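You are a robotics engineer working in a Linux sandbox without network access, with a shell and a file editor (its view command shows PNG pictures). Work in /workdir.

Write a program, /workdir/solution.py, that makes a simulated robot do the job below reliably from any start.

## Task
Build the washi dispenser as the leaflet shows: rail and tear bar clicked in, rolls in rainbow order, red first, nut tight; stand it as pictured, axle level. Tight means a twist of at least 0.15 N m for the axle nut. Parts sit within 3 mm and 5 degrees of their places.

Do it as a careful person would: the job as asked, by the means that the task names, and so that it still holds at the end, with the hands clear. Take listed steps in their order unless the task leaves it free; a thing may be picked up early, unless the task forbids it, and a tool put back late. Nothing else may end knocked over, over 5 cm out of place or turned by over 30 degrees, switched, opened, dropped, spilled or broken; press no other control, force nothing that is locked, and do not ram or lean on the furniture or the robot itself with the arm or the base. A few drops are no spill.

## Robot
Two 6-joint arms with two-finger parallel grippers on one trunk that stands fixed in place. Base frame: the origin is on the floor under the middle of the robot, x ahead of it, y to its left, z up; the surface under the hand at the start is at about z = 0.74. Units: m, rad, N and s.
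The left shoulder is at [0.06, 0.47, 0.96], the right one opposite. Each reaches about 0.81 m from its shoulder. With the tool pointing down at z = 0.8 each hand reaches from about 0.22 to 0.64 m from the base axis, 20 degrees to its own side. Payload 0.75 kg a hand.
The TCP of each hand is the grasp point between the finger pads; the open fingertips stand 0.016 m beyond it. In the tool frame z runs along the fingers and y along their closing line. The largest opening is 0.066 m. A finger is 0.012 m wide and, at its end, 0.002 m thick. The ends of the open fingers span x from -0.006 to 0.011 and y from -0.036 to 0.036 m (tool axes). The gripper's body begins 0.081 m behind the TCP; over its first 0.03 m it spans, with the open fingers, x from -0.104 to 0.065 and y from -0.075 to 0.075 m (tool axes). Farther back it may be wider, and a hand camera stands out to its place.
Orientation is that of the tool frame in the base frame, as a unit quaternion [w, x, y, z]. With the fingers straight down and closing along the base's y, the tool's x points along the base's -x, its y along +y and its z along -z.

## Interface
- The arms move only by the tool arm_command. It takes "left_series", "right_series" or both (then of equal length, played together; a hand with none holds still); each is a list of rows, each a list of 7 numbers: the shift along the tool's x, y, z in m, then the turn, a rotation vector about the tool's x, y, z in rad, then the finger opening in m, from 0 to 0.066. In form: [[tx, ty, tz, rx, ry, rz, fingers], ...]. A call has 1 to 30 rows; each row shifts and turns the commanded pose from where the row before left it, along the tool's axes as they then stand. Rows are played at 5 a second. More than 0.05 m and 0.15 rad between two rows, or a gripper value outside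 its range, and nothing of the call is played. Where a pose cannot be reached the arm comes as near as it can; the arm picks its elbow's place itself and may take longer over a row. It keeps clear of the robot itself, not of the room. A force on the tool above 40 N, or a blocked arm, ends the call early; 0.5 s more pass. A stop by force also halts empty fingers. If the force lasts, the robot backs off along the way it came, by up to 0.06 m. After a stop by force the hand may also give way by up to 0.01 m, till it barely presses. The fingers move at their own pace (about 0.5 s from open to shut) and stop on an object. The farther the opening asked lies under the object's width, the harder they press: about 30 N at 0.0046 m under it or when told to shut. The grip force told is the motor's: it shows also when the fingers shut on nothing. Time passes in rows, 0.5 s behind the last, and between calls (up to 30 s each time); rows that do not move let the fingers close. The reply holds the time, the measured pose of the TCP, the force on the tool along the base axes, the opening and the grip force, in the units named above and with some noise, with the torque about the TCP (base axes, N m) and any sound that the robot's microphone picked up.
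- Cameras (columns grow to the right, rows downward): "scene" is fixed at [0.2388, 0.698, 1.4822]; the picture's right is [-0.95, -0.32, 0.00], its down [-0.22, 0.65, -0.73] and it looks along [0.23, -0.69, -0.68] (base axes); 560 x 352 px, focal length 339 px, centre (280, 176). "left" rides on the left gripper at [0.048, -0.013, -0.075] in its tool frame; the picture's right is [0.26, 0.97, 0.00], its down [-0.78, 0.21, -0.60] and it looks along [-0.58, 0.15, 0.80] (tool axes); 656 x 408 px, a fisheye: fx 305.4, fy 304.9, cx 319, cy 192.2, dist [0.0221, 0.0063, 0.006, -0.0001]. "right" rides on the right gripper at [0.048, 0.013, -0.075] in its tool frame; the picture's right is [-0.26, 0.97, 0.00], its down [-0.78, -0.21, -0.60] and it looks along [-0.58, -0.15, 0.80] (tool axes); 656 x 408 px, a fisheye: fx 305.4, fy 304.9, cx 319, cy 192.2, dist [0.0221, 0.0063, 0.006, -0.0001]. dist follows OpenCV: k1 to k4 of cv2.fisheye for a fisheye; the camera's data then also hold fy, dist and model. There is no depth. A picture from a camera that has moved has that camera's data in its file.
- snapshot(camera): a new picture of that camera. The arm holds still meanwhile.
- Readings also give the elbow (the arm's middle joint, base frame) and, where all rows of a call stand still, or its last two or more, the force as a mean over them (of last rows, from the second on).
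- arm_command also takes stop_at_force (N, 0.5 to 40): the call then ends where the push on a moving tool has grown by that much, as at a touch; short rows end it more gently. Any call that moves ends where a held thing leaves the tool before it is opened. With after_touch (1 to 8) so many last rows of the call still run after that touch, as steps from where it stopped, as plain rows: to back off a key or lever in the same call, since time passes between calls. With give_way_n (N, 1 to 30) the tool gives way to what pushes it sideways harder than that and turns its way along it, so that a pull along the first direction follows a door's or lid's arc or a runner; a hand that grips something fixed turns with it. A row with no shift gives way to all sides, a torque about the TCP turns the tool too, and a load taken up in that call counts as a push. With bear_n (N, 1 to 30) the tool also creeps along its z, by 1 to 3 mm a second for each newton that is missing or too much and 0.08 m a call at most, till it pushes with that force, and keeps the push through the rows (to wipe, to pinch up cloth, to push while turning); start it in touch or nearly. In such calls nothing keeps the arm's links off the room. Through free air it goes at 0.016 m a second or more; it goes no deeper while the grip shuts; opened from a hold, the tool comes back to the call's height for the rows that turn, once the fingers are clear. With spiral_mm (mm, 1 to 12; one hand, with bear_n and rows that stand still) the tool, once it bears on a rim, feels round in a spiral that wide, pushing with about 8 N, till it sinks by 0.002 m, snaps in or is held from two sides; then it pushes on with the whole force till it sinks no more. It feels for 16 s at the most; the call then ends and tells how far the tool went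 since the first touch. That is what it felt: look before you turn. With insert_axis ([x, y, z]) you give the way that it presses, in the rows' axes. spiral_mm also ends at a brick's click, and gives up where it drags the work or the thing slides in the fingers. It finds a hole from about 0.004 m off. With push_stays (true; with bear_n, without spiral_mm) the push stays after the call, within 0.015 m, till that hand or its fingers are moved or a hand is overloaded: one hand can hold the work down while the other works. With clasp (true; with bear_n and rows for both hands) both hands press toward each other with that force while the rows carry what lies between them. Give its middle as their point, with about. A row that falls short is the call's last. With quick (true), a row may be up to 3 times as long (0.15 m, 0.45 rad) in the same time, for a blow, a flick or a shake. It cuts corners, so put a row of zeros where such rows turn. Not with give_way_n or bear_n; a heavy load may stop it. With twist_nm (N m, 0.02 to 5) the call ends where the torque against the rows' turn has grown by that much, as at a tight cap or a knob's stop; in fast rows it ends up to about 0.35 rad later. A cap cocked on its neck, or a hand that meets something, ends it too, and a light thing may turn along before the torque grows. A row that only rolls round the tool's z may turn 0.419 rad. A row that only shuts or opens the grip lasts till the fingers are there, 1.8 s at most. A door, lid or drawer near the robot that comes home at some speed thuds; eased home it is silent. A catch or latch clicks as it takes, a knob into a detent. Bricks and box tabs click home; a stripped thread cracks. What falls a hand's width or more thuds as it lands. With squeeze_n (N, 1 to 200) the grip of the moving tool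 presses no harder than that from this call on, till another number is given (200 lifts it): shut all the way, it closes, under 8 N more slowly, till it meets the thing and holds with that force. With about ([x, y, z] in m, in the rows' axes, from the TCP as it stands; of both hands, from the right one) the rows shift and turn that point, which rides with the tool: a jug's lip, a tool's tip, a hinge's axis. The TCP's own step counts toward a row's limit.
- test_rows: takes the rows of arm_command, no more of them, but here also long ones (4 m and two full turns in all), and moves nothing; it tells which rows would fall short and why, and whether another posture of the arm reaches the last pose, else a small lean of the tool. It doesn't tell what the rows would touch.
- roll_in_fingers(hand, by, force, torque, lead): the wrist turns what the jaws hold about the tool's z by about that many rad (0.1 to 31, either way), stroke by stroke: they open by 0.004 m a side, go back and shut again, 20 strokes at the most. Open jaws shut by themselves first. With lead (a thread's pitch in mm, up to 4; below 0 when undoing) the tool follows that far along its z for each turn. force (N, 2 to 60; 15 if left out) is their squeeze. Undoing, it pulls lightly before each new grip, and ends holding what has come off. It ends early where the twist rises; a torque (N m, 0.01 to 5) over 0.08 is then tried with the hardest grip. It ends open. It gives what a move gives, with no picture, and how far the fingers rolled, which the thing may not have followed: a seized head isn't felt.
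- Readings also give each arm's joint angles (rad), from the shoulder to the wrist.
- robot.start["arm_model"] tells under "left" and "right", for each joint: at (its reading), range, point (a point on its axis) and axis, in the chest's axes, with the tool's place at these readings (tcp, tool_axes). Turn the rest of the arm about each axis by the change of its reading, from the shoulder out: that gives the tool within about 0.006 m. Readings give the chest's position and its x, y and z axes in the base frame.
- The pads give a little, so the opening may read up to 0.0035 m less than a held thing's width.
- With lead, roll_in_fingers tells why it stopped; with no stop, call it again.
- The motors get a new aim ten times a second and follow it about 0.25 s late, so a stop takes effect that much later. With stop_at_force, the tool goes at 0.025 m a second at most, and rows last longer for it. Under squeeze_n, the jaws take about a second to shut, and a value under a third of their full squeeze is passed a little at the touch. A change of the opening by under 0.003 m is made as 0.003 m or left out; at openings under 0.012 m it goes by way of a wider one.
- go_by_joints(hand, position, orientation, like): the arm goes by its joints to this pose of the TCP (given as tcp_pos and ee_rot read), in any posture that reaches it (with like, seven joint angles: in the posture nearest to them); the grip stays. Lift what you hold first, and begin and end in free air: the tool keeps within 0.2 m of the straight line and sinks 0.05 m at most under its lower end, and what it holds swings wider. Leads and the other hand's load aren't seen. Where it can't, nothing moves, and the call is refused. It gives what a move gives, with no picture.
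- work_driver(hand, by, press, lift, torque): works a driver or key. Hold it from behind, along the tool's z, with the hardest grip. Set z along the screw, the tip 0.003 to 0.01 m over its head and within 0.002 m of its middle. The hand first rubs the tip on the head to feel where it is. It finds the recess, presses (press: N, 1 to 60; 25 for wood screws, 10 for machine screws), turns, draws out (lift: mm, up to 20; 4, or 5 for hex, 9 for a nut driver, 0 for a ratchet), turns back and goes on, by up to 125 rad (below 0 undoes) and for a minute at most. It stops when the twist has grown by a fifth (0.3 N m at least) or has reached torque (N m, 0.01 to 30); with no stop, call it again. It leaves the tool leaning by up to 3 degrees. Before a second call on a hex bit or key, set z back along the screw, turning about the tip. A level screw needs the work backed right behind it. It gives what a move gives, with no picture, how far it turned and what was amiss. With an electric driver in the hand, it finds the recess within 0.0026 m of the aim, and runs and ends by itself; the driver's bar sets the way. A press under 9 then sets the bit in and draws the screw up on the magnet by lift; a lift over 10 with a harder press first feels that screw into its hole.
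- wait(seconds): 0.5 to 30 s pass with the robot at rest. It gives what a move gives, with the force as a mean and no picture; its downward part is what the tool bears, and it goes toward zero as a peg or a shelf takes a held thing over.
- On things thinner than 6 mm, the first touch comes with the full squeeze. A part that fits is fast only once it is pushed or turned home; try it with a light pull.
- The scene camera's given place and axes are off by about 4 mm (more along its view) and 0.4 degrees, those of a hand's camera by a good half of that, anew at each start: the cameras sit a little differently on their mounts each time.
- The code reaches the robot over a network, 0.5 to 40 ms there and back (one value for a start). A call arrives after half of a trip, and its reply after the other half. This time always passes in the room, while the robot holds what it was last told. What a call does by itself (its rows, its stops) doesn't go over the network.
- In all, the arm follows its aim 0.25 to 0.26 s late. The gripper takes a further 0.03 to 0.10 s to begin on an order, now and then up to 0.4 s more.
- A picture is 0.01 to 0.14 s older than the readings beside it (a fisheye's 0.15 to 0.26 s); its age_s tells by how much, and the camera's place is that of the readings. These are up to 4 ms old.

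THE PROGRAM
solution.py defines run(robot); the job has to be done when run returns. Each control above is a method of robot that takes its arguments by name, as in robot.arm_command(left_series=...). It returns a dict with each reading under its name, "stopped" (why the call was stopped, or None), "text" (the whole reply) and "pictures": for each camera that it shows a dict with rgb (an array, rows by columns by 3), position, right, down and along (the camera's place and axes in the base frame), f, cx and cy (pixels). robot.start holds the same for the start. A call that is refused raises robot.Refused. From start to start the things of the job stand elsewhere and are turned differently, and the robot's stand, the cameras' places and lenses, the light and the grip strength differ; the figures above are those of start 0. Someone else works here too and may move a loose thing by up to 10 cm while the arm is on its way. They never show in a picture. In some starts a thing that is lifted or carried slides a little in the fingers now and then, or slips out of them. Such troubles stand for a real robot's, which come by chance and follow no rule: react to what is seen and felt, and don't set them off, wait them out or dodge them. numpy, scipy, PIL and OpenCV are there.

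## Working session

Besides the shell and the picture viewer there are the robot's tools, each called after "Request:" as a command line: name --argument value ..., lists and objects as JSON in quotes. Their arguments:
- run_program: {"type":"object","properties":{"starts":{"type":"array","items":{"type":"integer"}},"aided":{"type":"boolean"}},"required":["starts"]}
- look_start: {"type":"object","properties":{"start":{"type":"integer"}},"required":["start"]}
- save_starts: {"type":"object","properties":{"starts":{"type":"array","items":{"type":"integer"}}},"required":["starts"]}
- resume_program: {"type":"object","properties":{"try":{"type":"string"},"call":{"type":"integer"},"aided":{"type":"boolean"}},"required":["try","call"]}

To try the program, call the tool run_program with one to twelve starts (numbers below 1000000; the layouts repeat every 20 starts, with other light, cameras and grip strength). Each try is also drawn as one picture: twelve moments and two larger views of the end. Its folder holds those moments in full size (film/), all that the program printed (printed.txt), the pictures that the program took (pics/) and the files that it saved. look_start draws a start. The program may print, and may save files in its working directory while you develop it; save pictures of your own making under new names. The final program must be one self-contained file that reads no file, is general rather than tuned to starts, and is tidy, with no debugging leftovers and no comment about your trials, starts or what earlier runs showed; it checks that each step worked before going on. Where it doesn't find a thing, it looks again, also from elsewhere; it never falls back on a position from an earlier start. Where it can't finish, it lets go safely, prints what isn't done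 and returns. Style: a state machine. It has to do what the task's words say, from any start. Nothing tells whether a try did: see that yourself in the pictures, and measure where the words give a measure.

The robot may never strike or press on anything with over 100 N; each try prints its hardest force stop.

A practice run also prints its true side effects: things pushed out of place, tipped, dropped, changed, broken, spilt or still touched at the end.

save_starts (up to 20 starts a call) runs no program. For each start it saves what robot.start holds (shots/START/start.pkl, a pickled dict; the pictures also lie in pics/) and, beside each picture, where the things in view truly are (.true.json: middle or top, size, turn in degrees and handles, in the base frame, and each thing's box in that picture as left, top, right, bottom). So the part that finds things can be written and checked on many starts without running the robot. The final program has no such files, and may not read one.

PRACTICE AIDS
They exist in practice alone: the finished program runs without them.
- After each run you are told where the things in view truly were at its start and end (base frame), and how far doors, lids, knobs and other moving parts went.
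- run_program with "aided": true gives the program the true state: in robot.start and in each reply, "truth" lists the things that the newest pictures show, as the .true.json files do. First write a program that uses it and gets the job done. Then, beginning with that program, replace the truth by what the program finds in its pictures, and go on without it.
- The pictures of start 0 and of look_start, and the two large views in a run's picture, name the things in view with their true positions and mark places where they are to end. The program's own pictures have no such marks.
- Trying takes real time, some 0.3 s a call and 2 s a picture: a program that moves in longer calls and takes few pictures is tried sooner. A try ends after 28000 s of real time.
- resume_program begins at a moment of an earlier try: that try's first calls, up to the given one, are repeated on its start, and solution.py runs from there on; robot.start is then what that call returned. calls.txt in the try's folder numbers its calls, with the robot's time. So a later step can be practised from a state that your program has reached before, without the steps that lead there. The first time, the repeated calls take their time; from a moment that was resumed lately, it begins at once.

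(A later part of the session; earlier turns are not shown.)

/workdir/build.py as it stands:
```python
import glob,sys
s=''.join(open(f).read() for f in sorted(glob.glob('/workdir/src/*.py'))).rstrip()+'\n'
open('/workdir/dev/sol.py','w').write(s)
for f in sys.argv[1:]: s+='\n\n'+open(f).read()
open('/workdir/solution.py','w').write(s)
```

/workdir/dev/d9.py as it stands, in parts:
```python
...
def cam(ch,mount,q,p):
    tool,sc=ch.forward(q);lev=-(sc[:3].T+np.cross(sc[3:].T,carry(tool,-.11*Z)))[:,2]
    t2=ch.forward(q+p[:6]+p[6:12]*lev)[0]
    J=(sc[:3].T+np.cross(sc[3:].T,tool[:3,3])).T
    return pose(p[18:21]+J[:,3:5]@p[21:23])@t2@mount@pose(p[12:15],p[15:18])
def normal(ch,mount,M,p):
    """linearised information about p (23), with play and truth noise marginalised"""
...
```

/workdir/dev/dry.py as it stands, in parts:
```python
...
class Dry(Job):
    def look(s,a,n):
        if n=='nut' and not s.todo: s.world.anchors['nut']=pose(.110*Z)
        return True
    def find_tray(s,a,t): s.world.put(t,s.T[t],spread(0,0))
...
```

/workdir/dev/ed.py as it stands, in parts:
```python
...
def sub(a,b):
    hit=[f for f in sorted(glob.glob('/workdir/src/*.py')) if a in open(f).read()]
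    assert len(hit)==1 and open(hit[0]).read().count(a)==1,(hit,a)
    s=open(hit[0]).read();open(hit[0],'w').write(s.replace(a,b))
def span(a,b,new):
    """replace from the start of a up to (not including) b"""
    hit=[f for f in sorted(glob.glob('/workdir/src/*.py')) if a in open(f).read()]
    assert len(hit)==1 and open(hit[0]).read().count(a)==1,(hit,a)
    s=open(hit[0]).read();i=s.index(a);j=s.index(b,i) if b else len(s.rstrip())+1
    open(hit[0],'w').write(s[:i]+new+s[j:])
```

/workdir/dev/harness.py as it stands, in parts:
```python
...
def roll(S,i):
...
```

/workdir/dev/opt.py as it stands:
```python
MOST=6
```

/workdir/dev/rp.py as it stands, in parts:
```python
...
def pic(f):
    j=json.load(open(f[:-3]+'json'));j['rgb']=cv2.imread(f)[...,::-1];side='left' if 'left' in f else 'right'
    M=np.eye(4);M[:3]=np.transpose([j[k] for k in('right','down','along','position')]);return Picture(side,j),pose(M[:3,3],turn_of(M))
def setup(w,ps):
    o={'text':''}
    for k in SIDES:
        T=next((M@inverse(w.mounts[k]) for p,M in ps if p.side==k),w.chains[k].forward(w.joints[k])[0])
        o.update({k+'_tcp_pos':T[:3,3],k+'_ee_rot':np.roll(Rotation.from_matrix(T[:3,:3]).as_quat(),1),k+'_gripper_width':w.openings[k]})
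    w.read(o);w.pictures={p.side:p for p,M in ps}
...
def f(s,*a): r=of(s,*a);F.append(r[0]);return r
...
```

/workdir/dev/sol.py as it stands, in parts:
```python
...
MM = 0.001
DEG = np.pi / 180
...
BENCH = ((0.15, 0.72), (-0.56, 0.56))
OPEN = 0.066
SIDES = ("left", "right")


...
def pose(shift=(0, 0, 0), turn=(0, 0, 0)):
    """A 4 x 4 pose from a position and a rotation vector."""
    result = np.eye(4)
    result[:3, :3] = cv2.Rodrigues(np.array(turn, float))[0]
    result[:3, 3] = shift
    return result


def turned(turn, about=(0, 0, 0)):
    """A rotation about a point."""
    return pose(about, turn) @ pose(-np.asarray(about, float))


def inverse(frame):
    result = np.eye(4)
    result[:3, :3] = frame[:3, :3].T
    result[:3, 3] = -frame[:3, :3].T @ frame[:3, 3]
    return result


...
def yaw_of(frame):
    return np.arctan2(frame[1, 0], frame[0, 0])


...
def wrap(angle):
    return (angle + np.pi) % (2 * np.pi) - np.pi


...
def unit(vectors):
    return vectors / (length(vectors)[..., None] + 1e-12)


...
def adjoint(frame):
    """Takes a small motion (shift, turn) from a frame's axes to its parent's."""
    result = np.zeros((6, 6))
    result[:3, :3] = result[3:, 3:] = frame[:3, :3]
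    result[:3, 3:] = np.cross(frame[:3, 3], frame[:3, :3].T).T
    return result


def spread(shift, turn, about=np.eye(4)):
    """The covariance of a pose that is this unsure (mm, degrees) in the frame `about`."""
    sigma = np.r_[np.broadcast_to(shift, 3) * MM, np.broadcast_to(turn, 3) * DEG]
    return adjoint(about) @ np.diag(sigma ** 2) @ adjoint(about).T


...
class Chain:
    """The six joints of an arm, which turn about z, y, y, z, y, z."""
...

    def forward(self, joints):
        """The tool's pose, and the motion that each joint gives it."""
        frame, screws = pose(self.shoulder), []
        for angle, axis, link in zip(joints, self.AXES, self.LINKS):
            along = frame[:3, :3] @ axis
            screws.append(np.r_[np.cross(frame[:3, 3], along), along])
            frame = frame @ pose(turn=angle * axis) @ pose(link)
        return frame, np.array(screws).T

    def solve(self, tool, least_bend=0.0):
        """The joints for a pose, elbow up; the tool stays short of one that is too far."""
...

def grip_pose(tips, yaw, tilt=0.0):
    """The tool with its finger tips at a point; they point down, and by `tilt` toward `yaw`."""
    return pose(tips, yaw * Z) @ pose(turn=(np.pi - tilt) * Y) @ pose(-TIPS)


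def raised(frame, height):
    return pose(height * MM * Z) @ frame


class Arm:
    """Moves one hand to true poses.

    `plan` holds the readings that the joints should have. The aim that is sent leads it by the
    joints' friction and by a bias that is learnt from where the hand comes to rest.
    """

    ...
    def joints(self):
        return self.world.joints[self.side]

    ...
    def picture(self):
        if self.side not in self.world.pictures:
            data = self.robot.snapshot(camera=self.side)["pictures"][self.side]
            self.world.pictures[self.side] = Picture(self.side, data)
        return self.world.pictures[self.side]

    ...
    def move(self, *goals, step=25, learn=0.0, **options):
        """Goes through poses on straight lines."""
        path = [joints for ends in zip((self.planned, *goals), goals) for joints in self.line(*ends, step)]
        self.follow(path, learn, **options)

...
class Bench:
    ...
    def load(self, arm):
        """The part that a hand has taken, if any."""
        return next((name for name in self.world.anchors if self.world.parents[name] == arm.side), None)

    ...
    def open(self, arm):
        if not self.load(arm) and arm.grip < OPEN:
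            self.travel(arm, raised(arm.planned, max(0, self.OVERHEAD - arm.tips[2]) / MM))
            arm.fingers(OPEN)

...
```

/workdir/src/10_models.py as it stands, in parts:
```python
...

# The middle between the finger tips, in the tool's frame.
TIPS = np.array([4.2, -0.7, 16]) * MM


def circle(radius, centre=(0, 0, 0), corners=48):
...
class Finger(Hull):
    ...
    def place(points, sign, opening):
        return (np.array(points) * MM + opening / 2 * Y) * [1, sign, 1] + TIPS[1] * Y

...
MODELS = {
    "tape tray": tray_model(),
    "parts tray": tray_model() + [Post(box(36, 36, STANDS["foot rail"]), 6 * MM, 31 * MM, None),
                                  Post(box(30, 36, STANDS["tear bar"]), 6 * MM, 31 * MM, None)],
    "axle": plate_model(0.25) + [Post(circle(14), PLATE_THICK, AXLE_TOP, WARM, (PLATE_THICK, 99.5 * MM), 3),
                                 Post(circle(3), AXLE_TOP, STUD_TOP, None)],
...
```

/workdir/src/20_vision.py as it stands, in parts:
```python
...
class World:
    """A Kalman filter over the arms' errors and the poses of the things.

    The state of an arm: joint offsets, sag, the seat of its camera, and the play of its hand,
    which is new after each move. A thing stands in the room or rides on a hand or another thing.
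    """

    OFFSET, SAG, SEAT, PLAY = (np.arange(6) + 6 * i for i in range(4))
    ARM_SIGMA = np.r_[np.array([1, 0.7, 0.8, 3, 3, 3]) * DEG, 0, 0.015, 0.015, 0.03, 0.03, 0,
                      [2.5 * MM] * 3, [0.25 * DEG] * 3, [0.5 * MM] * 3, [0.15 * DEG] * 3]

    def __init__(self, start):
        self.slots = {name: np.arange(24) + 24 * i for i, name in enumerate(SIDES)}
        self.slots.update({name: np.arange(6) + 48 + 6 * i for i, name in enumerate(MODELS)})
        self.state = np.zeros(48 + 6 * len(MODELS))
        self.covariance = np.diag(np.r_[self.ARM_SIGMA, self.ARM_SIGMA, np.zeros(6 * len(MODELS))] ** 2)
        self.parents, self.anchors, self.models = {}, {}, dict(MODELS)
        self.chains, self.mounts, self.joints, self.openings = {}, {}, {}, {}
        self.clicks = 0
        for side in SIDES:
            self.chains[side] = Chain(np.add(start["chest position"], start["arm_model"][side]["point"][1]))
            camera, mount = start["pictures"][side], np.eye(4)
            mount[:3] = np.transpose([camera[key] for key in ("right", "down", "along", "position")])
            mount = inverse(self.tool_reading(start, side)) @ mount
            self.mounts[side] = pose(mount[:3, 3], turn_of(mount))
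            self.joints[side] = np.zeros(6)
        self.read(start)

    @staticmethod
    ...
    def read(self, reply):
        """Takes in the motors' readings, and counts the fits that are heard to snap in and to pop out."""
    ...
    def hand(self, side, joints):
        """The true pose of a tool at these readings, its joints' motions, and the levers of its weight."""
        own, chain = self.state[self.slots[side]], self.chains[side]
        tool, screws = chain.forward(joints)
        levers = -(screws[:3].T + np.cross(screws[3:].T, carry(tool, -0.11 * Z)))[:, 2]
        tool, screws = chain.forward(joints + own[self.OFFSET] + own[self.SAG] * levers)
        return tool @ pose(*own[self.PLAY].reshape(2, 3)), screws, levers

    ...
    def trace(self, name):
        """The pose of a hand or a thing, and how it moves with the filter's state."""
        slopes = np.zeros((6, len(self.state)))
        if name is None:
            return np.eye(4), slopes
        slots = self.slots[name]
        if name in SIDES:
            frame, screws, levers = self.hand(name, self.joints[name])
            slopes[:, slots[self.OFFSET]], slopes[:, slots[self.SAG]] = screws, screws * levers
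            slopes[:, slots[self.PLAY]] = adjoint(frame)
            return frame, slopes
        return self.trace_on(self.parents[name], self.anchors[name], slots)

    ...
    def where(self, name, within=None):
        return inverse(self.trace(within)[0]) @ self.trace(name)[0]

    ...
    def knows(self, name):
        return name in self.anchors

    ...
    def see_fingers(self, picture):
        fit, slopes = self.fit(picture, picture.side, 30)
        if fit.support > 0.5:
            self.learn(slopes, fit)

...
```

```bash
cd /workdir/dev; python3 - <<'EOF'
import re
s=open('d9.py').read()
s=s.replace("return pose(p[18:21]+J[:,3:5]@p[21:23])@t2","return pose(p[18:21])@turned(np.r_[p[21:23],0],ch.shoulder)@t2").replace("[.06]*2","[.01]*2")
open('d9.py','w').write(s)
EOF
export OMP_NUM_THREADS=1 OPENBLAS_NUM_THREADS=1; python3 d9.py > /tmp/a.txt; tail -1 /tmp/a.txt
cat > d10.py <<'EOF'
from d9 import *
D=pickle.load(open('/tmp/normal.pkl','rb'))
def ev(C0,m0=None):
    t=0;ps=[];Cs=[]
    for tag,side,H,g,c,n in D:
        P=C0[side] if isinstance(C0,dict) else C0;m=np.zeros(23) if m0 is None else m0
        C=np.linalg.solve(np.eye(23)+P@H,P);gg=g-H@m;cc=c-2*g@m+m@H@m;p=C@gg
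        t+=cc-gg@p+np.linalg.slogdet(np.eye(23)+P@H)[1];ps.append(p+m);Cs.append(C)
    return t/len(D),np.array(ps),np.array(Cs)
U=np.r_[[DEG]*6,[1e-3]*6,[MM]*3,[DEG]*3,[MM]*3,[DEG]*2]
if __name__=='__main__':
    np.set_printoptions(precision=2)
    P=np.diag(S**2)
    for i in range(30):
        t,ps,Cs=ev(P);P=np.diag(np.diag(ps.T@ps/len(ps)+Cs.mean(0)))
    print('diag',t,np.sqrt(np.diag(P))/U)
    for side in SIDES:
        k=[d[1]==side for d in D];A=np.c_[ps[k][:,3:6]/DEG,np.ones(sum(k))];B=ps[k]/U;c=np.linalg.lstsq(A,B,rcond=None)[0];print(side);print(c);print((B-A@c).std(0))
        ch=Chain([.06,.47*(1 if side=='left' else -1),.96])
        for z in(.8,.9,1.0):
          for x in (.25,.35,.45,.55):
            row=[]
            for y in(.0,.1,.2,.3,.4,.5):
                T=grip_pose([x,y*np.sign(ch.shoulder[1]),z],0);q=ch.solve(T);T=ch.forward(q)[0];e=[]
                for p in ps[k]:
                    p=p.copy();p[12:18]=0;e.append(cam(ch,np.eye(4),q,p)[:3,3]-T[:3,3])
                row.append('%.1f,%.1f,%.1f'%tuple(np.sqrt(np.mean(np.square(e),0))/MM))
            print(z,x,*row,sep='  ')
EOF
python3 d10.py
```

```text
[0.2 0.4 0.3 0.1 0.2 0.2] [1.1 1.2 1.3] [0.2 0.2]
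diag 117.36792934663767 [ 0.74  0.04  0.14  2.29  1.81  2.28  0.    1.1   2.36 25.74 11.16  0.    1.63  1.6   2.74  0.25  0.18  0.15  6.49  2.27  0.29  0.21  0.08]
left
[[-0.32  0.   -0.01  1.    0.    0.    0.    0.01  0.02 -0.15  0.41  0.   -0.02 -0.01  0.24  0.01  0.   -0.01 -0.03 -0.91 -0.01  0.06 -0.  ]
 [ 0.    0.    0.01 -0.    1.   -0.    0.   -0.04  0.08  0.19  0.14  0.   -0.15 -0.02 -0.14  0.03  0.01 -0.01  3.59 -0.13 -0.01  0.    0.  ]
 [-0.01  0.   -0.   -0.   -0.    1.    0.    0.02 -0.03 -0.27  0.34  0.   -0.05 -0.08 -0.13 -0.03 -0.01  0.01  0.01 -0.07  0.01  0.02 -0.01]
 [-0.01 -0.   -0.04 -0.    0.    0.    0.    0.08 -0.39 -0.07 -2.54  0.   -0.14  0.11 -1.51 -0.17  0.04  0.14  0.5   0.16  0.04  0.02  0.01]]
[0.14 0.01 0.11 0.   0.   0.   0.   0.35 0.33 1.93 1.7  0.   1.29 1.74 2.87 0.13 0.09 0.08 0.71 1.04 0.07 0.09 0.04]
0.8  0.25  4.8,6.8,1.2  4.3,6.6,0.9  3.6,6.0,0.7  2.6,4.8,0.4  1.7,2.5,0.4  1.0,1.4,0.5
0.8  0.35  3.8,6.2,1.2  3.2,5.8,0.9  2.5,5.0,0.6  1.8,3.7,0.4  1.3,1.8,0.4  1.0,0.9,0.6
0.8  0.45  2.9,5.6,1.1  2.5,5.1,0.9  1.9,4.3,0.6  1.5,3.1,0.4  1.2,1.6,0.4  1.1,0.9,0.6
0.8  0.55  2.4,5.1,1.0  1.9,4.5,0.8  1.5,3.7,0.6  1.2,2.7,0.5  1.1,1.5,0.5  1.0,1.1,0.7
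0.9  0.25  4.9,6.7,1.2  4.6,6.3,0.9  4.3,5.7,0.7  3.7,4.5,0.5  2.4,3.2,0.6  1.0,3.5,0.8
0.9  0.35  3.8,6.2,1.1  3.4,5.6,0.9  3.0,4.7,0.6  2.4,3.4,0.5  1.6,2.0,0.5  1.0,2.0,0.7
0.9  0.45  2.9,5.7,1.1  2.5,4.9,0.9  2.2,4.0,0.6  1.7,2.7,0.5  1.3,1.2,0.5  1.0,1.0,0.7
0.9  0.55  2.4,5.1,1.0  1.9,4.6,0.8  1.5,3.6,0.6  1.3,2.4,0.5  1.1,1.1,0.6  0.9,0.8,0.8
1.0  0.25  4.8,6.7,1.2  4.8,6.2,0.9  4.7,5.5,0.7  4.2,4.5,0.6  2.6,3.7,0.7  1.1,4.3,0.9
1.0  0.35  3.6,6.3,1.2  3.5,5.5,0.9  3.3,4.5,0.7  2.7,3.4,0.6  1.7,2.4,0.7  0.9,2.7,0.9
1.0  0.45  2.9,5.7,1.0  2.4,5.0,0.9  2.2,3.9,0.6  1.8,2.6,0.5  1.3,1.3,0.6  0.9,1.4,0.8
1.0  0.55  2.3,5.2,0.9  1.8,4.6,0.8  1.3,3.9,0.6  1.2,2.4,0.5  1.0,1.1,0.6  0.9,0.9,0.8
right
[[-0.3  -0.   -0.01  1.    0.    0.    0.   -0.03 -0.05  0.61 -0.46  0.   -0.17  0.01 -0.38  0.03  0.03  0.   -0.06 -0.85  0.    0.1   0.01]
 [-0.03  0.    0.01 -0.    1.   -0.    0.   -0.01  0.07 -0.45  0.15  0.    0.15 -0.27  0.04 -0.02  0.    0.02  3.4   0.13  0.01 -0.02 -0.01]
 [-0.    0.   -0.   -0.    0.    1.    0.    0.01 -0.03  0.1   0.06  0.   -0.18  0.09 -0.09  0.02  0.   -0.01  0.05  0.01  0.01  0.02  0.01]
 [-0.01 -0.    0.   -0.   -0.    0.    0.    0.03 -0.27  0.83  1.25  0.   -0.27 -0.21  0.57 -0.22  0.13 -0.03 -0.06  0.78  0.08 -0.01 -0.  ]]
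[0.12 0.   0.07 0.   0.   0.   0.   0.12 0.33 2.11 1.64 0.   1.79 1.32 2.04 0.18 0.1  0.09 0.6  0.82 0.06 0.1  0.05]
0.8  0.25  3.8,5.7,1.9  3.2,5.4,1.5  2.5,5.0,1.1  1.6,4.0,0.8  0.8,2.3,0.5  0.8,1.5,0.3
0.8  0.35  3.0,5.3,1.9  2.4,4.9,1.5  1.6,4.3,1.1  1.0,3.2,0.8  0.7,1.7,0.5  0.8,1.0,0.4
0.8  0.45  2.5,4.9,1.8  1.8,4.4,1.5  1.2,3.7,1.1  0.7,2.7,0.8  0.6,1.5,0.5  0.8,0.8,0.4
0.8  0.55  2.0,4.5,1.7  1.5,4.1,1.5  1.0,3.3,1.1  0.6,2.5,0.8  0.6,1.5,0.5  0.7,0.9,0.5
0.9  0.25  3.9,5.6,2.0  3.4,5.4,1.6  2.9,4.9,1.2  2.3,4.1,0.9  1.3,3.1,0.6  0.9,2.9,0.4
0.9  0.35  3.1,5.3,1.9  2.5,4.8,1.6  2.0,4.2,1.2  1.4,3.2,0.9  0.8,2.1,0.6  0.8,1.8,0.4
0.9  0.45  2.4,4.9,1.8  1.9,4.4,1.5  1.4,3.6,1.2  0.9,2.7,0.8  0.7,1.6,0.6  0.7,1.2,0.5
0.9  0.55  2.0,4.5,1.6  1.5,4.1,1.4  1.0,3.3,1.1  0.7,2.4,0.8  0.6,1.5,0.6  0.7,0.9,0.5
1.0  0.25  3.9,5.7,2.0  3.6,5.3,1.6  3.3,4.8,1.3  2.8,4.1,1.0  1.6,3.3,0.7  0.9,3.3,0.5
1.0  0.35  3.1,5.4,1.9  2.6,4.8,1.6  2.2,4.1,1.2  1.7,3.3,0.9  1.0,2.4,0.6  0.8,2.3,0.5
1.0  0.45  2.4,5.0,1.7  1.9,4.5,1.5  1.5,3.6,1.2  1.1,2.7,0.9  0.7,1.7,0.6  0.7,1.4,0.5
1.0  0.55  1.9,4.6,1.6  1.5,4.1,1.3  1.0,3.5,1.1  0.7,2.5,0.8  0.6,1.4,0.6  0.7,0.9,0.5
```

```bash
cd /workdir/dev; cat > d11.py <<'EOF'
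from d10 import *
def prior(refs,r,off=(1,.15,.2,2.5,2.5,2.5),sag=(0,.003,.004,.03,.015,0),foot=(10,10,.5),tilt=0):
    out={}
    for side in SIDES:
        sg=1 if side=='left' else -1;ch=Chain([.06,.47*sg,.96])
        P=np.diag(np.r_[np.array(off)*DEG,sag,World.ARM_SIGMA[12:18],np.array(foot)*MM,tilt*DEG,tilt*DEG]**2)
        for x,y,z in refs:
            q=ch.solve(grip_pose([.06+x,sg*(.47+y),z],0));T,sc=ch.forward(q);H=np.zeros((3,23));H[:,:6]=(adjoint(pose(-T[:3,3]))@sc)[:3];H[:,18:21]=np.eye(3);H=H[:2]
            P=P-P@H.T@np.linalg.solve(H@P@H.T+(r*MM)**2*np.eye(2),H@P)
        out[side]=P
    return out
if __name__=='__main__':
    print('old',ev(prior([],1,(1,.7,.8,3,3,3),(0,.015,.015,.03,.03,0),(0,0,0)))[0],'free',ev(prior([],1))[0])
    for z in(.76,.8,.85):
      for refs in([(.25,0),(.5,0)],[(.3,0),(.45,0)],[(.2,0),(.5,0)],[(.25,0),(.45,.1),(.45,-.1)],[(.4,0)]):
        print(z,refs,*['%.1f'%ev(prior([(*k,z) for k in refs],r))[0] for r in(.5,1,1.5,2)])
    R=[(.25,0,.8),(.5,0,.8)]
    for k in(dict(tilt=.15),dict(foot=(10,10,0)),dict(foot=(10,10,1)),dict(off=(1,.3,.3,2.5,2.5,2.5)),dict(off=(1,.2,.2,3,3,3)),dict(foot=(20,20,.5)),dict(sag=(0,.015,.015,.03,.03,0))):
        print(k,'%.1f'%ev(prior(R,1.2,**k))[0])
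EOF
export OMP_NUM_THREADS=1 OPENBLAS_NUM_THREADS=1; python3 d11.py
```

```text
old 211.23839228396903 free 124.1191202148205
0.76 [(0.25, 0), (0.5, 0)] 116.9 114.8 114.9 115.5
0.76 [(0.3, 0), (0.45, 0)] 117.5 115.5 115.6 116.1
0.76 [(0.2, 0), (0.5, 0)] 116.8 114.5 114.7 115.3
0.76 [(0.25, 0), (0.45, 0.1), (0.45, -0.1)] 130.4 117.4 115.5 115.3
0.76 [(0.4, 0)] 117.8 116.3 116.6 117.2
0.8 [(0.25, 0), (0.5, 0)] 113.2 113.3 114.2 115.1
0.8 [(0.3, 0), (0.45, 0)] 113.6 114.0 114.8 115.6
0.8 [(0.2, 0), (0.5, 0)] 113.4 113.2 114.0 114.9
0.8 [(0.25, 0), (0.45, 0.1), (0.45, -0.1)] 125.9 115.3 114.3 114.7
0.8 [(0.4, 0)] 115.3 115.4 116.2 116.9
0.85 [(0.25, 0), (0.5, 0)] 115.9 114.2 114.6 115.3
0.85 [(0.3, 0), (0.45, 0)] 114.2 114.1 114.8 115.6
0.85 [(0.2, 0), (0.5, 0)] 119.1 115.3 115.0 115.5
0.85 [(0.25, 0), (0.45, 0.1), (0.45, -0.1)] 128.5 115.7 114.4 114.7
0.85 [(0.4, 0)] 114.6 115.1 116.0 116.8
{'tilt': 0.15} 111.6
{'foot': (10, 10, 0)} 113.6
{'foot': (10, 10, 1)} 113.9
{'off': (1, 0.3, 0.3, 2.5, 2.5, 2.5)} 114.5
{'off': (1, 0.2, 0.2, 3, 3, 3)} 114.0
{'foot': (20, 20, 0.5)} 113.8
{'sag': (0, 0.015, 0.015, 0.03, 0.03, 0)} 116.5
```

```bash
cd /workdir/dev; cat ed.py; python3 - <<'EOF'
from ed import *
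sub('''    def forward(self, joints):
        """The tool's pose, and the motion that each joint gives it."""
        frame, screws = pose(self.shoulder), []''','''    def forward(self, joints, foot=np.zeros(6)):
        """The tool's pose, and the motion that each joint gives it; `foot` shifts and turns the shoulder."""
        frame, screws = pose(self.shoulder + foot[:3], foot[3:]), []''')
sub('''    The state of an arm: joint offsets, sag, the seat of its camera, and the play of its hand,
    which is new after each move. A thing stands in the room or rides on a hand or another thing.''','''    The state of an arm: joint offsets, sag, the seats of its camera and its shoulder, and the play of
    its hand, which is new after each move. A thing stands in the room or rides on a hand or another thing.''')
span('''    OFFSET, SAG, SEAT, PLAY = ''','''        self.parents, self.anchors''','''    OFFSET, SAG, SEAT, FOOT, PLAY = (np.arange(6) + 6 * i for i in range(5))
    ARM_SIGMA = np.r_[np.array([1, 0.2, 0.25, 3, 3, 3]) * DEG, 0, 0.004, 0.005, 0.03, 0.02, 0,
                      [2.5 * MM] * 3, [0.25 * DEG] * 3, np.array([10, 10, 0.5]) * MM, [0.15 * DEG] * 3,
                      [0.5 * MM] * 3, [0.15 * DEG] * 3]

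    def __init__(self, start):
        self.slots = {name: np.arange(30) + 30 * i for i, name in enumerate(SIDES)}
        self.slots.update({name: np.arange(6) + 60 + 6 * i for i, name in enumerate(MODELS)})
        self.state = np.zeros(60 + 6 * len(MODELS))
        self.covariance = np.diag(np.r_[self.ARM_SIGMA, self.ARM_SIGMA, np.zeros(6 * len(MODELS))] ** 2)
''')
sub('''            self.joints[side] = np.zeros(6)
        self.read(start)
''','''            self.align(side)
        self.read(start)

    def align(self, side):
        """An arm is mounted so that, straight ahead of its shoulder, its errors leave the TCP in place."""
        chain = self.chains[side]
        for ahead in (0.25, 0.5):
            self.joints[side] = chain.solve(grip_pose(np.r_[chain.shoulder[:2], 0.8] + ahead * X, 0))
            tool, slopes = self.trace(side)
            slopes = (adjoint(pose(-tool[:3, 3])) @ slopes)[:2]
            cross = slopes @ self.covariance
            self.covariance -= cross.T @ np.linalg.solve(cross @ slopes.T + spread(1.2, 0)[:2, :2], cross)
''')
EOF
sed -n '/^class World/,/def read/p' ../src/20_vision.py
```

```text
import glob
def sub(a,b):
    hit=[f for f in sorted(glob.glob('/workdir/src/*.py')) if a in open(f).read()]
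    assert len(hit)==1 and open(hit[0]).read().count(a)==1,(hit,a)
    s=open(hit[0]).read();open(hit[0],'w').write(s.replace(a,b))
def span(a,b,new):
    """replace from the start of a up to (not including) b"""
    hit=[f for f in sorted(glob.glob('/workdir/src/*.py')) if a in open(f).read()]
    assert len(hit)==1 and open(hit[0]).read().count(a)==1,(hit,a)
    s=open(hit[0]).read();i=s.index(a);j=s.index(b,i) if b else len(s.rstrip())+1
    open(hit[0],'w').write(s[:i]+new+s[j:])
class World:
    """A Kalman filter over the arms' errors and the poses of the things.

    The state of an arm: joint offsets, sag, the seats of its camera and its shoulder, and the play of
    its hand, which is new after each move. A thing stands in the room or rides on a hand or another thing.
    """

    OFFSET, SAG, SEAT, FOOT, PLAY = (np.arange(6) + 6 * i for i in range(5))
    ARM_SIGMA = np.r_[np.array([1, 0.2, 0.25, 3, 3, 3]) * DEG, 0, 0.004, 0.005, 0.03, 0.02, 0,
                      [2.5 * MM] * 3, [0.25 * DEG] * 3, np.array([10, 10, 0.5]) * MM, [0.15 * DEG] * 3,
                      [0.5 * MM] * 3, [0.15 * DEG] * 3]

    def __init__(self, start):
        self.slots = {name: np.arange(30) + 30 * i for i, name in enumerate(SIDES)}
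        self.slots.update({name: np.arange(6) + 60 + 6 * i for i, name in enumerate(MODELS)})
        self.state = np.zeros(60 + 6 * len(MODELS))
        self.covariance = np.diag(np.r_[self.ARM_SIGMA, self.ARM_SIGMA, np.zeros(6 * len(MODELS))] ** 2)
        self.parents, self.anchors, self.models = {}, {}, dict(MODELS)
        self.chains, self.mounts, self.joints, self.openings = {}, {}, {}, {}
        self.clicks = 0
        for side in SIDES:
            self.chains[side] = Chain(np.add(start["chest position"], start["arm_model"][side]["point"][1]))
            camera, mount = start["pictures"][side], np.eye(4)
            mount[:3] = np.transpose([camera[key] for key in ("right", "down", "along", "position")])
            mount = inverse(self.tool_reading(start, side)) @ mount
            self.mounts[side] = pose(mount[:3, 3], turn_of(mount))
            self.align(side)
        self.read(start)

    def align(self, side):
        """An arm is mounted so that, straight ahead of its shoulder, its errors leave the TCP in place."""
        chain = self.chains[side]
        for ahead in (0.25, 0.5):
            self.joints[side] = chain.solve(grip_pose(np.r_[chain.shoulder[:2], 0.8] + ahead * X, 0))
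            tool, slopes = self.trace(side)
            slopes = (adjoint(pose(-tool[:3, 3])) @ slopes)[:2]
            cross = slopes @ self.covariance
            self.covariance -= cross.T @ np.linalg.solve(cross @ slopes.T + spread(1.2, 0)[:2, :2], cross)

    @staticmethod
    def tool_reading(reply, side):
        quaternion = np.roll(reply[side + "_ee_rot"], -1)
        return pose(reply[side + "_tcp_pos"], Rotation.from_quat(quaternion).as_rotvec())

    def read(self, reply):
```

```bash
cd /workdir/dev; python3 - <<'EOF'
from ed import *
sub('''chain.forward(joints + own[self.OFFSET] + own[self.SAG] * levers)''','''chain.forward(joints + own[self.OFFSET] + own[self.SAG] * levers, own[self.FOOT])''')
sub('''            slopes[:, slots[self.PLAY]] = adjoint(frame)
''','''            slopes[:, slots[self.FOOT]] = adjoint(pose(self.chains[name].shoulder))
            slopes[:, slots[self.PLAY]] = adjoint(frame)
''')
# grip_pose and raised belong with the models now
sub('''def grip_pose(tips, yaw, tilt=0.0):
    """The tool with its finger tips at a point; they point down, and by `tilt` toward `yaw`."""
    return pose(tips, yaw * Z) @ pose(turn=(np.pi - tilt) * Y) @ pose(-TIPS)


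def raised(frame, height):
    return pose(height * MM * Z) @ frame


''','')
sub('''def inverse(frame):''','''def raised(frame, height):
    return pose(height * MM * Z) @ frame


def grip_pose(tips, yaw, tilt=0.0):
    """The tool with its finger tips at a point; they point down, and by `tilt` toward `yaw`."""
    return pose(tips, yaw * Z) @ pose(turn=(np.pi - tilt) * Y) @ pose(-TIPS)


def inverse(frame):''')
sub('''
# The middle between the finger tips, in the tool's frame.
TIPS = np.array([4.2, -0.7, 16]) * MM
''','')
sub('''OPEN = 0.066
''','''OPEN = 0.066
TIPS = np.array([4.2, -0.7, 16]) * MM       # the middle between the finger tips, in the tool's frame
''')
EOF
sed -i 's/def look(s,a,n):/def look(s,a,n,moved=True):/' dry.py
cd ..; python3 build.py; cd dev
cat > d4.py <<'EOF'
from rp import *
import copy,os
np.set_printoptions(precision=1)
def fresh(w):
    st={'text':'','chest position':[0,0,0],'arm_model':{k:{'point':[0,w.chains[k].shoulder]} for k in SIDES},'pictures':{}}
    for k in SIDES:
        T=w.chains[k].forward(w.joints[k])[0];C=T@w.mounts[k]
        st.update({k+'_tcp_pos':T[:3,3],k+'_ee_rot':np.roll(Rotation.from_matrix(T[:3,:3]).as_quat(),1),k+'_gripper_width':w.openings[k]})
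        st['pictures'][k]=dict(zip(('right','down','along','position'),C[:3].T))
    return World(st)
def calib(run,st):
    d,job,P=load(run,st,0);w=job.world=fresh(job.world);L=open(d+'log.txt').read().split('STATE')[1];T={};sur=[]
    for a in job.arms: a.world=w
    for m in re.finditer(r'see (\d+) (\w) (\w+ tray|axle) True.*\] \[(.*?)\] yaw (\S+)',L):
        n,name=int(m[1]),m[3];F_=pose([*map(float,m[4].split(',')),.74],float(m[5])*DEG*Z);T[name]=F_@pose([.016,.003,0]) if name=='axle' else F_
        if name=='axle': T['n']=n;continue
        setup(w,[pic(P[n])]);arm=job.left if m[2]=='l' else job.right;T[m[2]]=n
        if not w.knows(name):
            w.see_fingers(arm.picture());job.find_tray(arm,name)
        else: job.look(arm,name)
        sur.append(Q['l'].surprise);Q['out']=[]
    return job,P,T,sur
def err(w,name,T,side):
    e=w.where(name)[:2,3]-T[name][:2,3];u=unit(T[name][:2,3]-w.chains[side].shoulder[:2]);f,sl=w.trace(name);C=adjoint(pose(-f[:3,3]))@sl;C=(C@w.covariance@C.T)[:2,:2];v=np.array([-u[1],u[0]])
    return np.array([e@u/MM,e@v/MM,wrap(yaw_of(f)-yaw_of(T[name]))/DEG,np.sqrt(u@C@u)/MM,np.sqrt(v@C@v)/MM])
if __name__=='__main__':
  for st in map(int,sys.argv[2:]):
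        job,P,T,sur=calib(sys.argv[1],st);w=job.world
        print(st,err(w,'tape tray',T,'left'),err(w,'parts tray',T,'right'),*[w.state[w.slots[k]][3:6]/DEG for k in SIDES],'%.1f'%max(sur))
EOF
export OMP_NUM_THREADS=1 OPENBLAS_NUM_THREADS=1; (python3 d4.py 044 20 21 22 23 24 25 26 27 28 29 30 31 > /tmp/a.txt 2>&1 & (python3 d4.py 035 12 14 15 17 18 19; python3 dry.py 0 7) > /tmp/b.txt 2>&1; wait); cat /tmp/a.txt /tmp/b.txt
```

```text
20 [0.4 2.1 0.5 1.3 1.5] [-0.5  0.1  0.1  1.5  1.6] [ 3.2 -0.9  0.3] [0.2 0.7 1.8] 2.6
21 [1.5 4.2 1.1 1.5 1.4] [-0.5 -0.4  0.4  1.4  1.3] [4.6 1.5 2.7] [ 1.3 -1.  -1.5] 3.6
22 [-1.  -0.7  0.2  1.4  1.3] [-1.   0.3  0.7  1.7  1.5] [ 1.2 -3.6 -4. ] [ 2.5  0.  -0.9] 2.4
23 [-0.5  1.   0.7  1.6  1.4] [-0.8 -0.2  0.4  1.8  1.5] [ 2.8  1.5 -0.9] [ 0.5 -0.4  0.8] 2.1
24 [0.8 0.6 0.5 1.6 1.8] [-0.2 -0.9  0.3  1.3  1.4] [ 2.8 -4.6 -2.8] [-0.7 -0.3 -2.9] 3.9
25 [-0.7 -0.7 -0.2  1.8  1.9] [-1.1  2.1  0.4  1.4  1.4] [ 0.1  0.5 -2.6] [ 4.1  0.3 -0.2] 2.7
26 [0.5 0.9 0.8 1.6 1.4] [-0.5 -0.5 -0.3  1.5  1.2] [ 2.2  2.2 -2.9] [-0.8 -0.7  2.3] 2.2
27 [-1.   0.4  0.   1.4  1.3] [ 0.8 -1.1 -0.2  1.5  1.3] [ 1.4  2.  -2.8] [ 1.  -3.7 -3.6] 3.6
28 [-0.7 -0.5 -0.1  1.6  1.4] [-1.6  0.1  0.6  1.5  1.4] [-0.4  1.3 -0.8] [ 2.5 -1.  -1.9] 1.9
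29 [-0.6  0.1  0.3  1.4  1.3] [-0.  -1.2  0.3  1.7  1.5] [-1.8  1.  -0.3] [-1.8 -1.5  1.4] 2.1
30 [-0.4  1.8  0.4  1.5  1.3] [-1.5 -0.5  0.5  1.6  1.4] [ 2.9  1.  -0.4] [ 3.  -0.6 -1.8] 2.3
31 [-0.9  0.8  0.1  1.3  1.3] [0.1 0.4 0.5 1.4 1.4] [ 1.6 -1.1 -1. ] [ 3.7  3.  -0.5] 3.9
12 [-0.6  1.2  0.2  1.6  1.5] [ 0.2 -1.3  0.1  1.3  1.3] [ 1.6  0.7 -0.9] [ 0.1  1.8 -1.8] 2.0
14 [-0.9 -0.6  0.5  1.5  1.3] [ 0.1 -0.1  0.1  1.5  1.4] [-3.2  1.   5.7] [ 0.8  2.3 -1.9] 3.1
15 [-1.7 -1.6 -0.8  1.6  1.4] [-0.5 -0.1 -0.2  1.5  1.4] [-2.4  0.1  2.8] [ 2.1  2.3 -0.9] 2.1
17 [-1.  -0.7  0.7  1.6  1.4] [-0.4 -0.8  0.1  1.5  1.4] [ 2.1 -0.9 -3.3] [-0.1 -0.1  0.3] 1.4
18 [-0.   0.8 -0.   1.4  1.4] [-0.3 -0.8 -0.3  1.4  1.4] [ 4.9 -1.  -5.1] [-1.7 -1.1 -0.7] 3.5
19 [-1.  -1.8 -0.3  1.5  1.4] [ 0.3 -0.4 -0.1  1.6  1.5] [-3.4  2.3 -0.7] [-1.3 -0.4 -0.1] 2.8
  setback State.FIT the foot rail does not go on
0 [ 0.41 -0.03] 92 662 3s ax12 fo12 j5 0.63 SURVEY:fo low -0.02 FIT:foot  j3 0.75 PLACE_BAS j6 1.52 PLACE_BAS j4 2.93 FIT:foot  -dq -0.3 SURVEY:fo gap 0.07 FIT:foot  body 0.22 SURVEY:fo
  setback State.FIT the foot rail does not go on
7 [ 0.33 -0.03] 93 692 2s ax0 fo0 j5 0.65 SURVEY:fo low -0.01 FIT:foot  j3 0.92 FIT:foot  j6 0.59 FETCH:foo j4 2.98 SURVEY:fo -dq -0.2 SURVEY:fo gap 0.09 FIT:foot  body 0.2 SURVEY:fo
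```

```bash
cd /workdir/dev; sed -i 's/most>20/most>15/g' dry.py; python3 dry.py 0 7; CL=0 python3 dry.py 3; cd ..; python3 build.py dev/trace.py dev/opt.py; cat dev/sum.py
```

```text
0 [ 0.41 -0.03] 295 2203 12s ax12 fo12 te20 re16 or16 ye16 gr16 bl16 pu16 en0 nu4 di36 j5 -1.06 TIGHTEN low 0.05 HOLD j3 0.62 FETCH:end j6 0.3 RUN_DOWN j4 2.11 LAY_DOWN -dq -0.37 FETCH:end gap 0.01 TIGHTEN body 0.22 SURVEY:fo
7 [ 0.33 -0.03] 296 2249 10s ax0 fo0 te8 re8 or4 ye8 gr8 bl8 pu4 en0 nu0 di16 j5 -1.18 TIGHTEN low 0.05 HOLD j3 0.77 LAY_DOWN j6 0.3 RUN_DOWN j4 2.14 LAY_DOWN -dq -0.27 FETCH:end gap 0.01 TIGHTEN body 0.15 LAY_DOWN
3 [ 0.33 -0.01] 328 2341 9s ax32 fo4 te12 re0 or0 ye0 gr0 bl0 pu0 en0 nu0 di0 di20 j5 -1.23 HOLD low 0.04 RECLICK j3 0.78 MAKE_ROOM j6 0.3 RUN_DOWN j4 2.17 LAY_DOWN -dq -0.3 RECLICK gap 0.01 TIGHTEN body 0.15 LAY_DOWN
import sys,glob,re
for d in sorted(glob.glob('/workdir/runs/%s*'%sys.argv[1]),key=lambda d:int(d.split('start')[1])):
    L=open(d+'/log.txt').read().split('\n');st=''
    print('==',d.split('/')[-1],'pecks',end=' ')
    k={};
    for l in L:
        if l.startswith('STATE'): st=' '.join(l.split()[2:4])[:9]
        if l.startswith('  sink') and st.startswith('FIT'): k[st[6:8]]=k.get(st[6:8],0)+1
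    print(*['%s%d'%i for i in k.items()],'clicks',sum(' CLICK ' in l for l in L),'snaps',sum('heard: snap' in l for l in L),'turns',' '.join(('T' if 'True' in l else '')+l.split(' by ')[1].split()[0] if 'True' in l else '.' for l in L if l.startswith('  turn')).replace('. ','.'))
    for i,l in enumerate(L):
        if l.startswith('STATE'): st=' '.join(l.split('clock')[0].split()[2:])
        if re.search('SETBACK|TEXT|REFUSED|END',l) and "['heard: snap']" not in l and 'torque grew' not in l: print('  ',st if 'END' not in l else '',re.sub(r"\['(\w+ ?\w*)', .*\] set",r"\1.. set",l.strip())[:200])
        if 'TRUTH' in l and not st.startswith(('LAY','INSP','MAKE')) and not(st.startswith('PLACE') and 'axle' in l and any('shut' in x for x in L[i-8:i])): print('  ',st,l.strip()[:130])
        if l.startswith('Traceback'): print('\n'.join(L[-7:]))
```

```bash
cd /workdir; cat dev/opt.py; python3 build.py dev/trace.py dev/opt.py; wc -l solution.py; grep -n "def align" solution.py; ls runs | tail -3; rm -rf old/src_045; cp -r src old/src_045
```

```text
MOST=6
1825 solution.py
583:    def align(self, side):
044_start29
044_start30
044_start31
```

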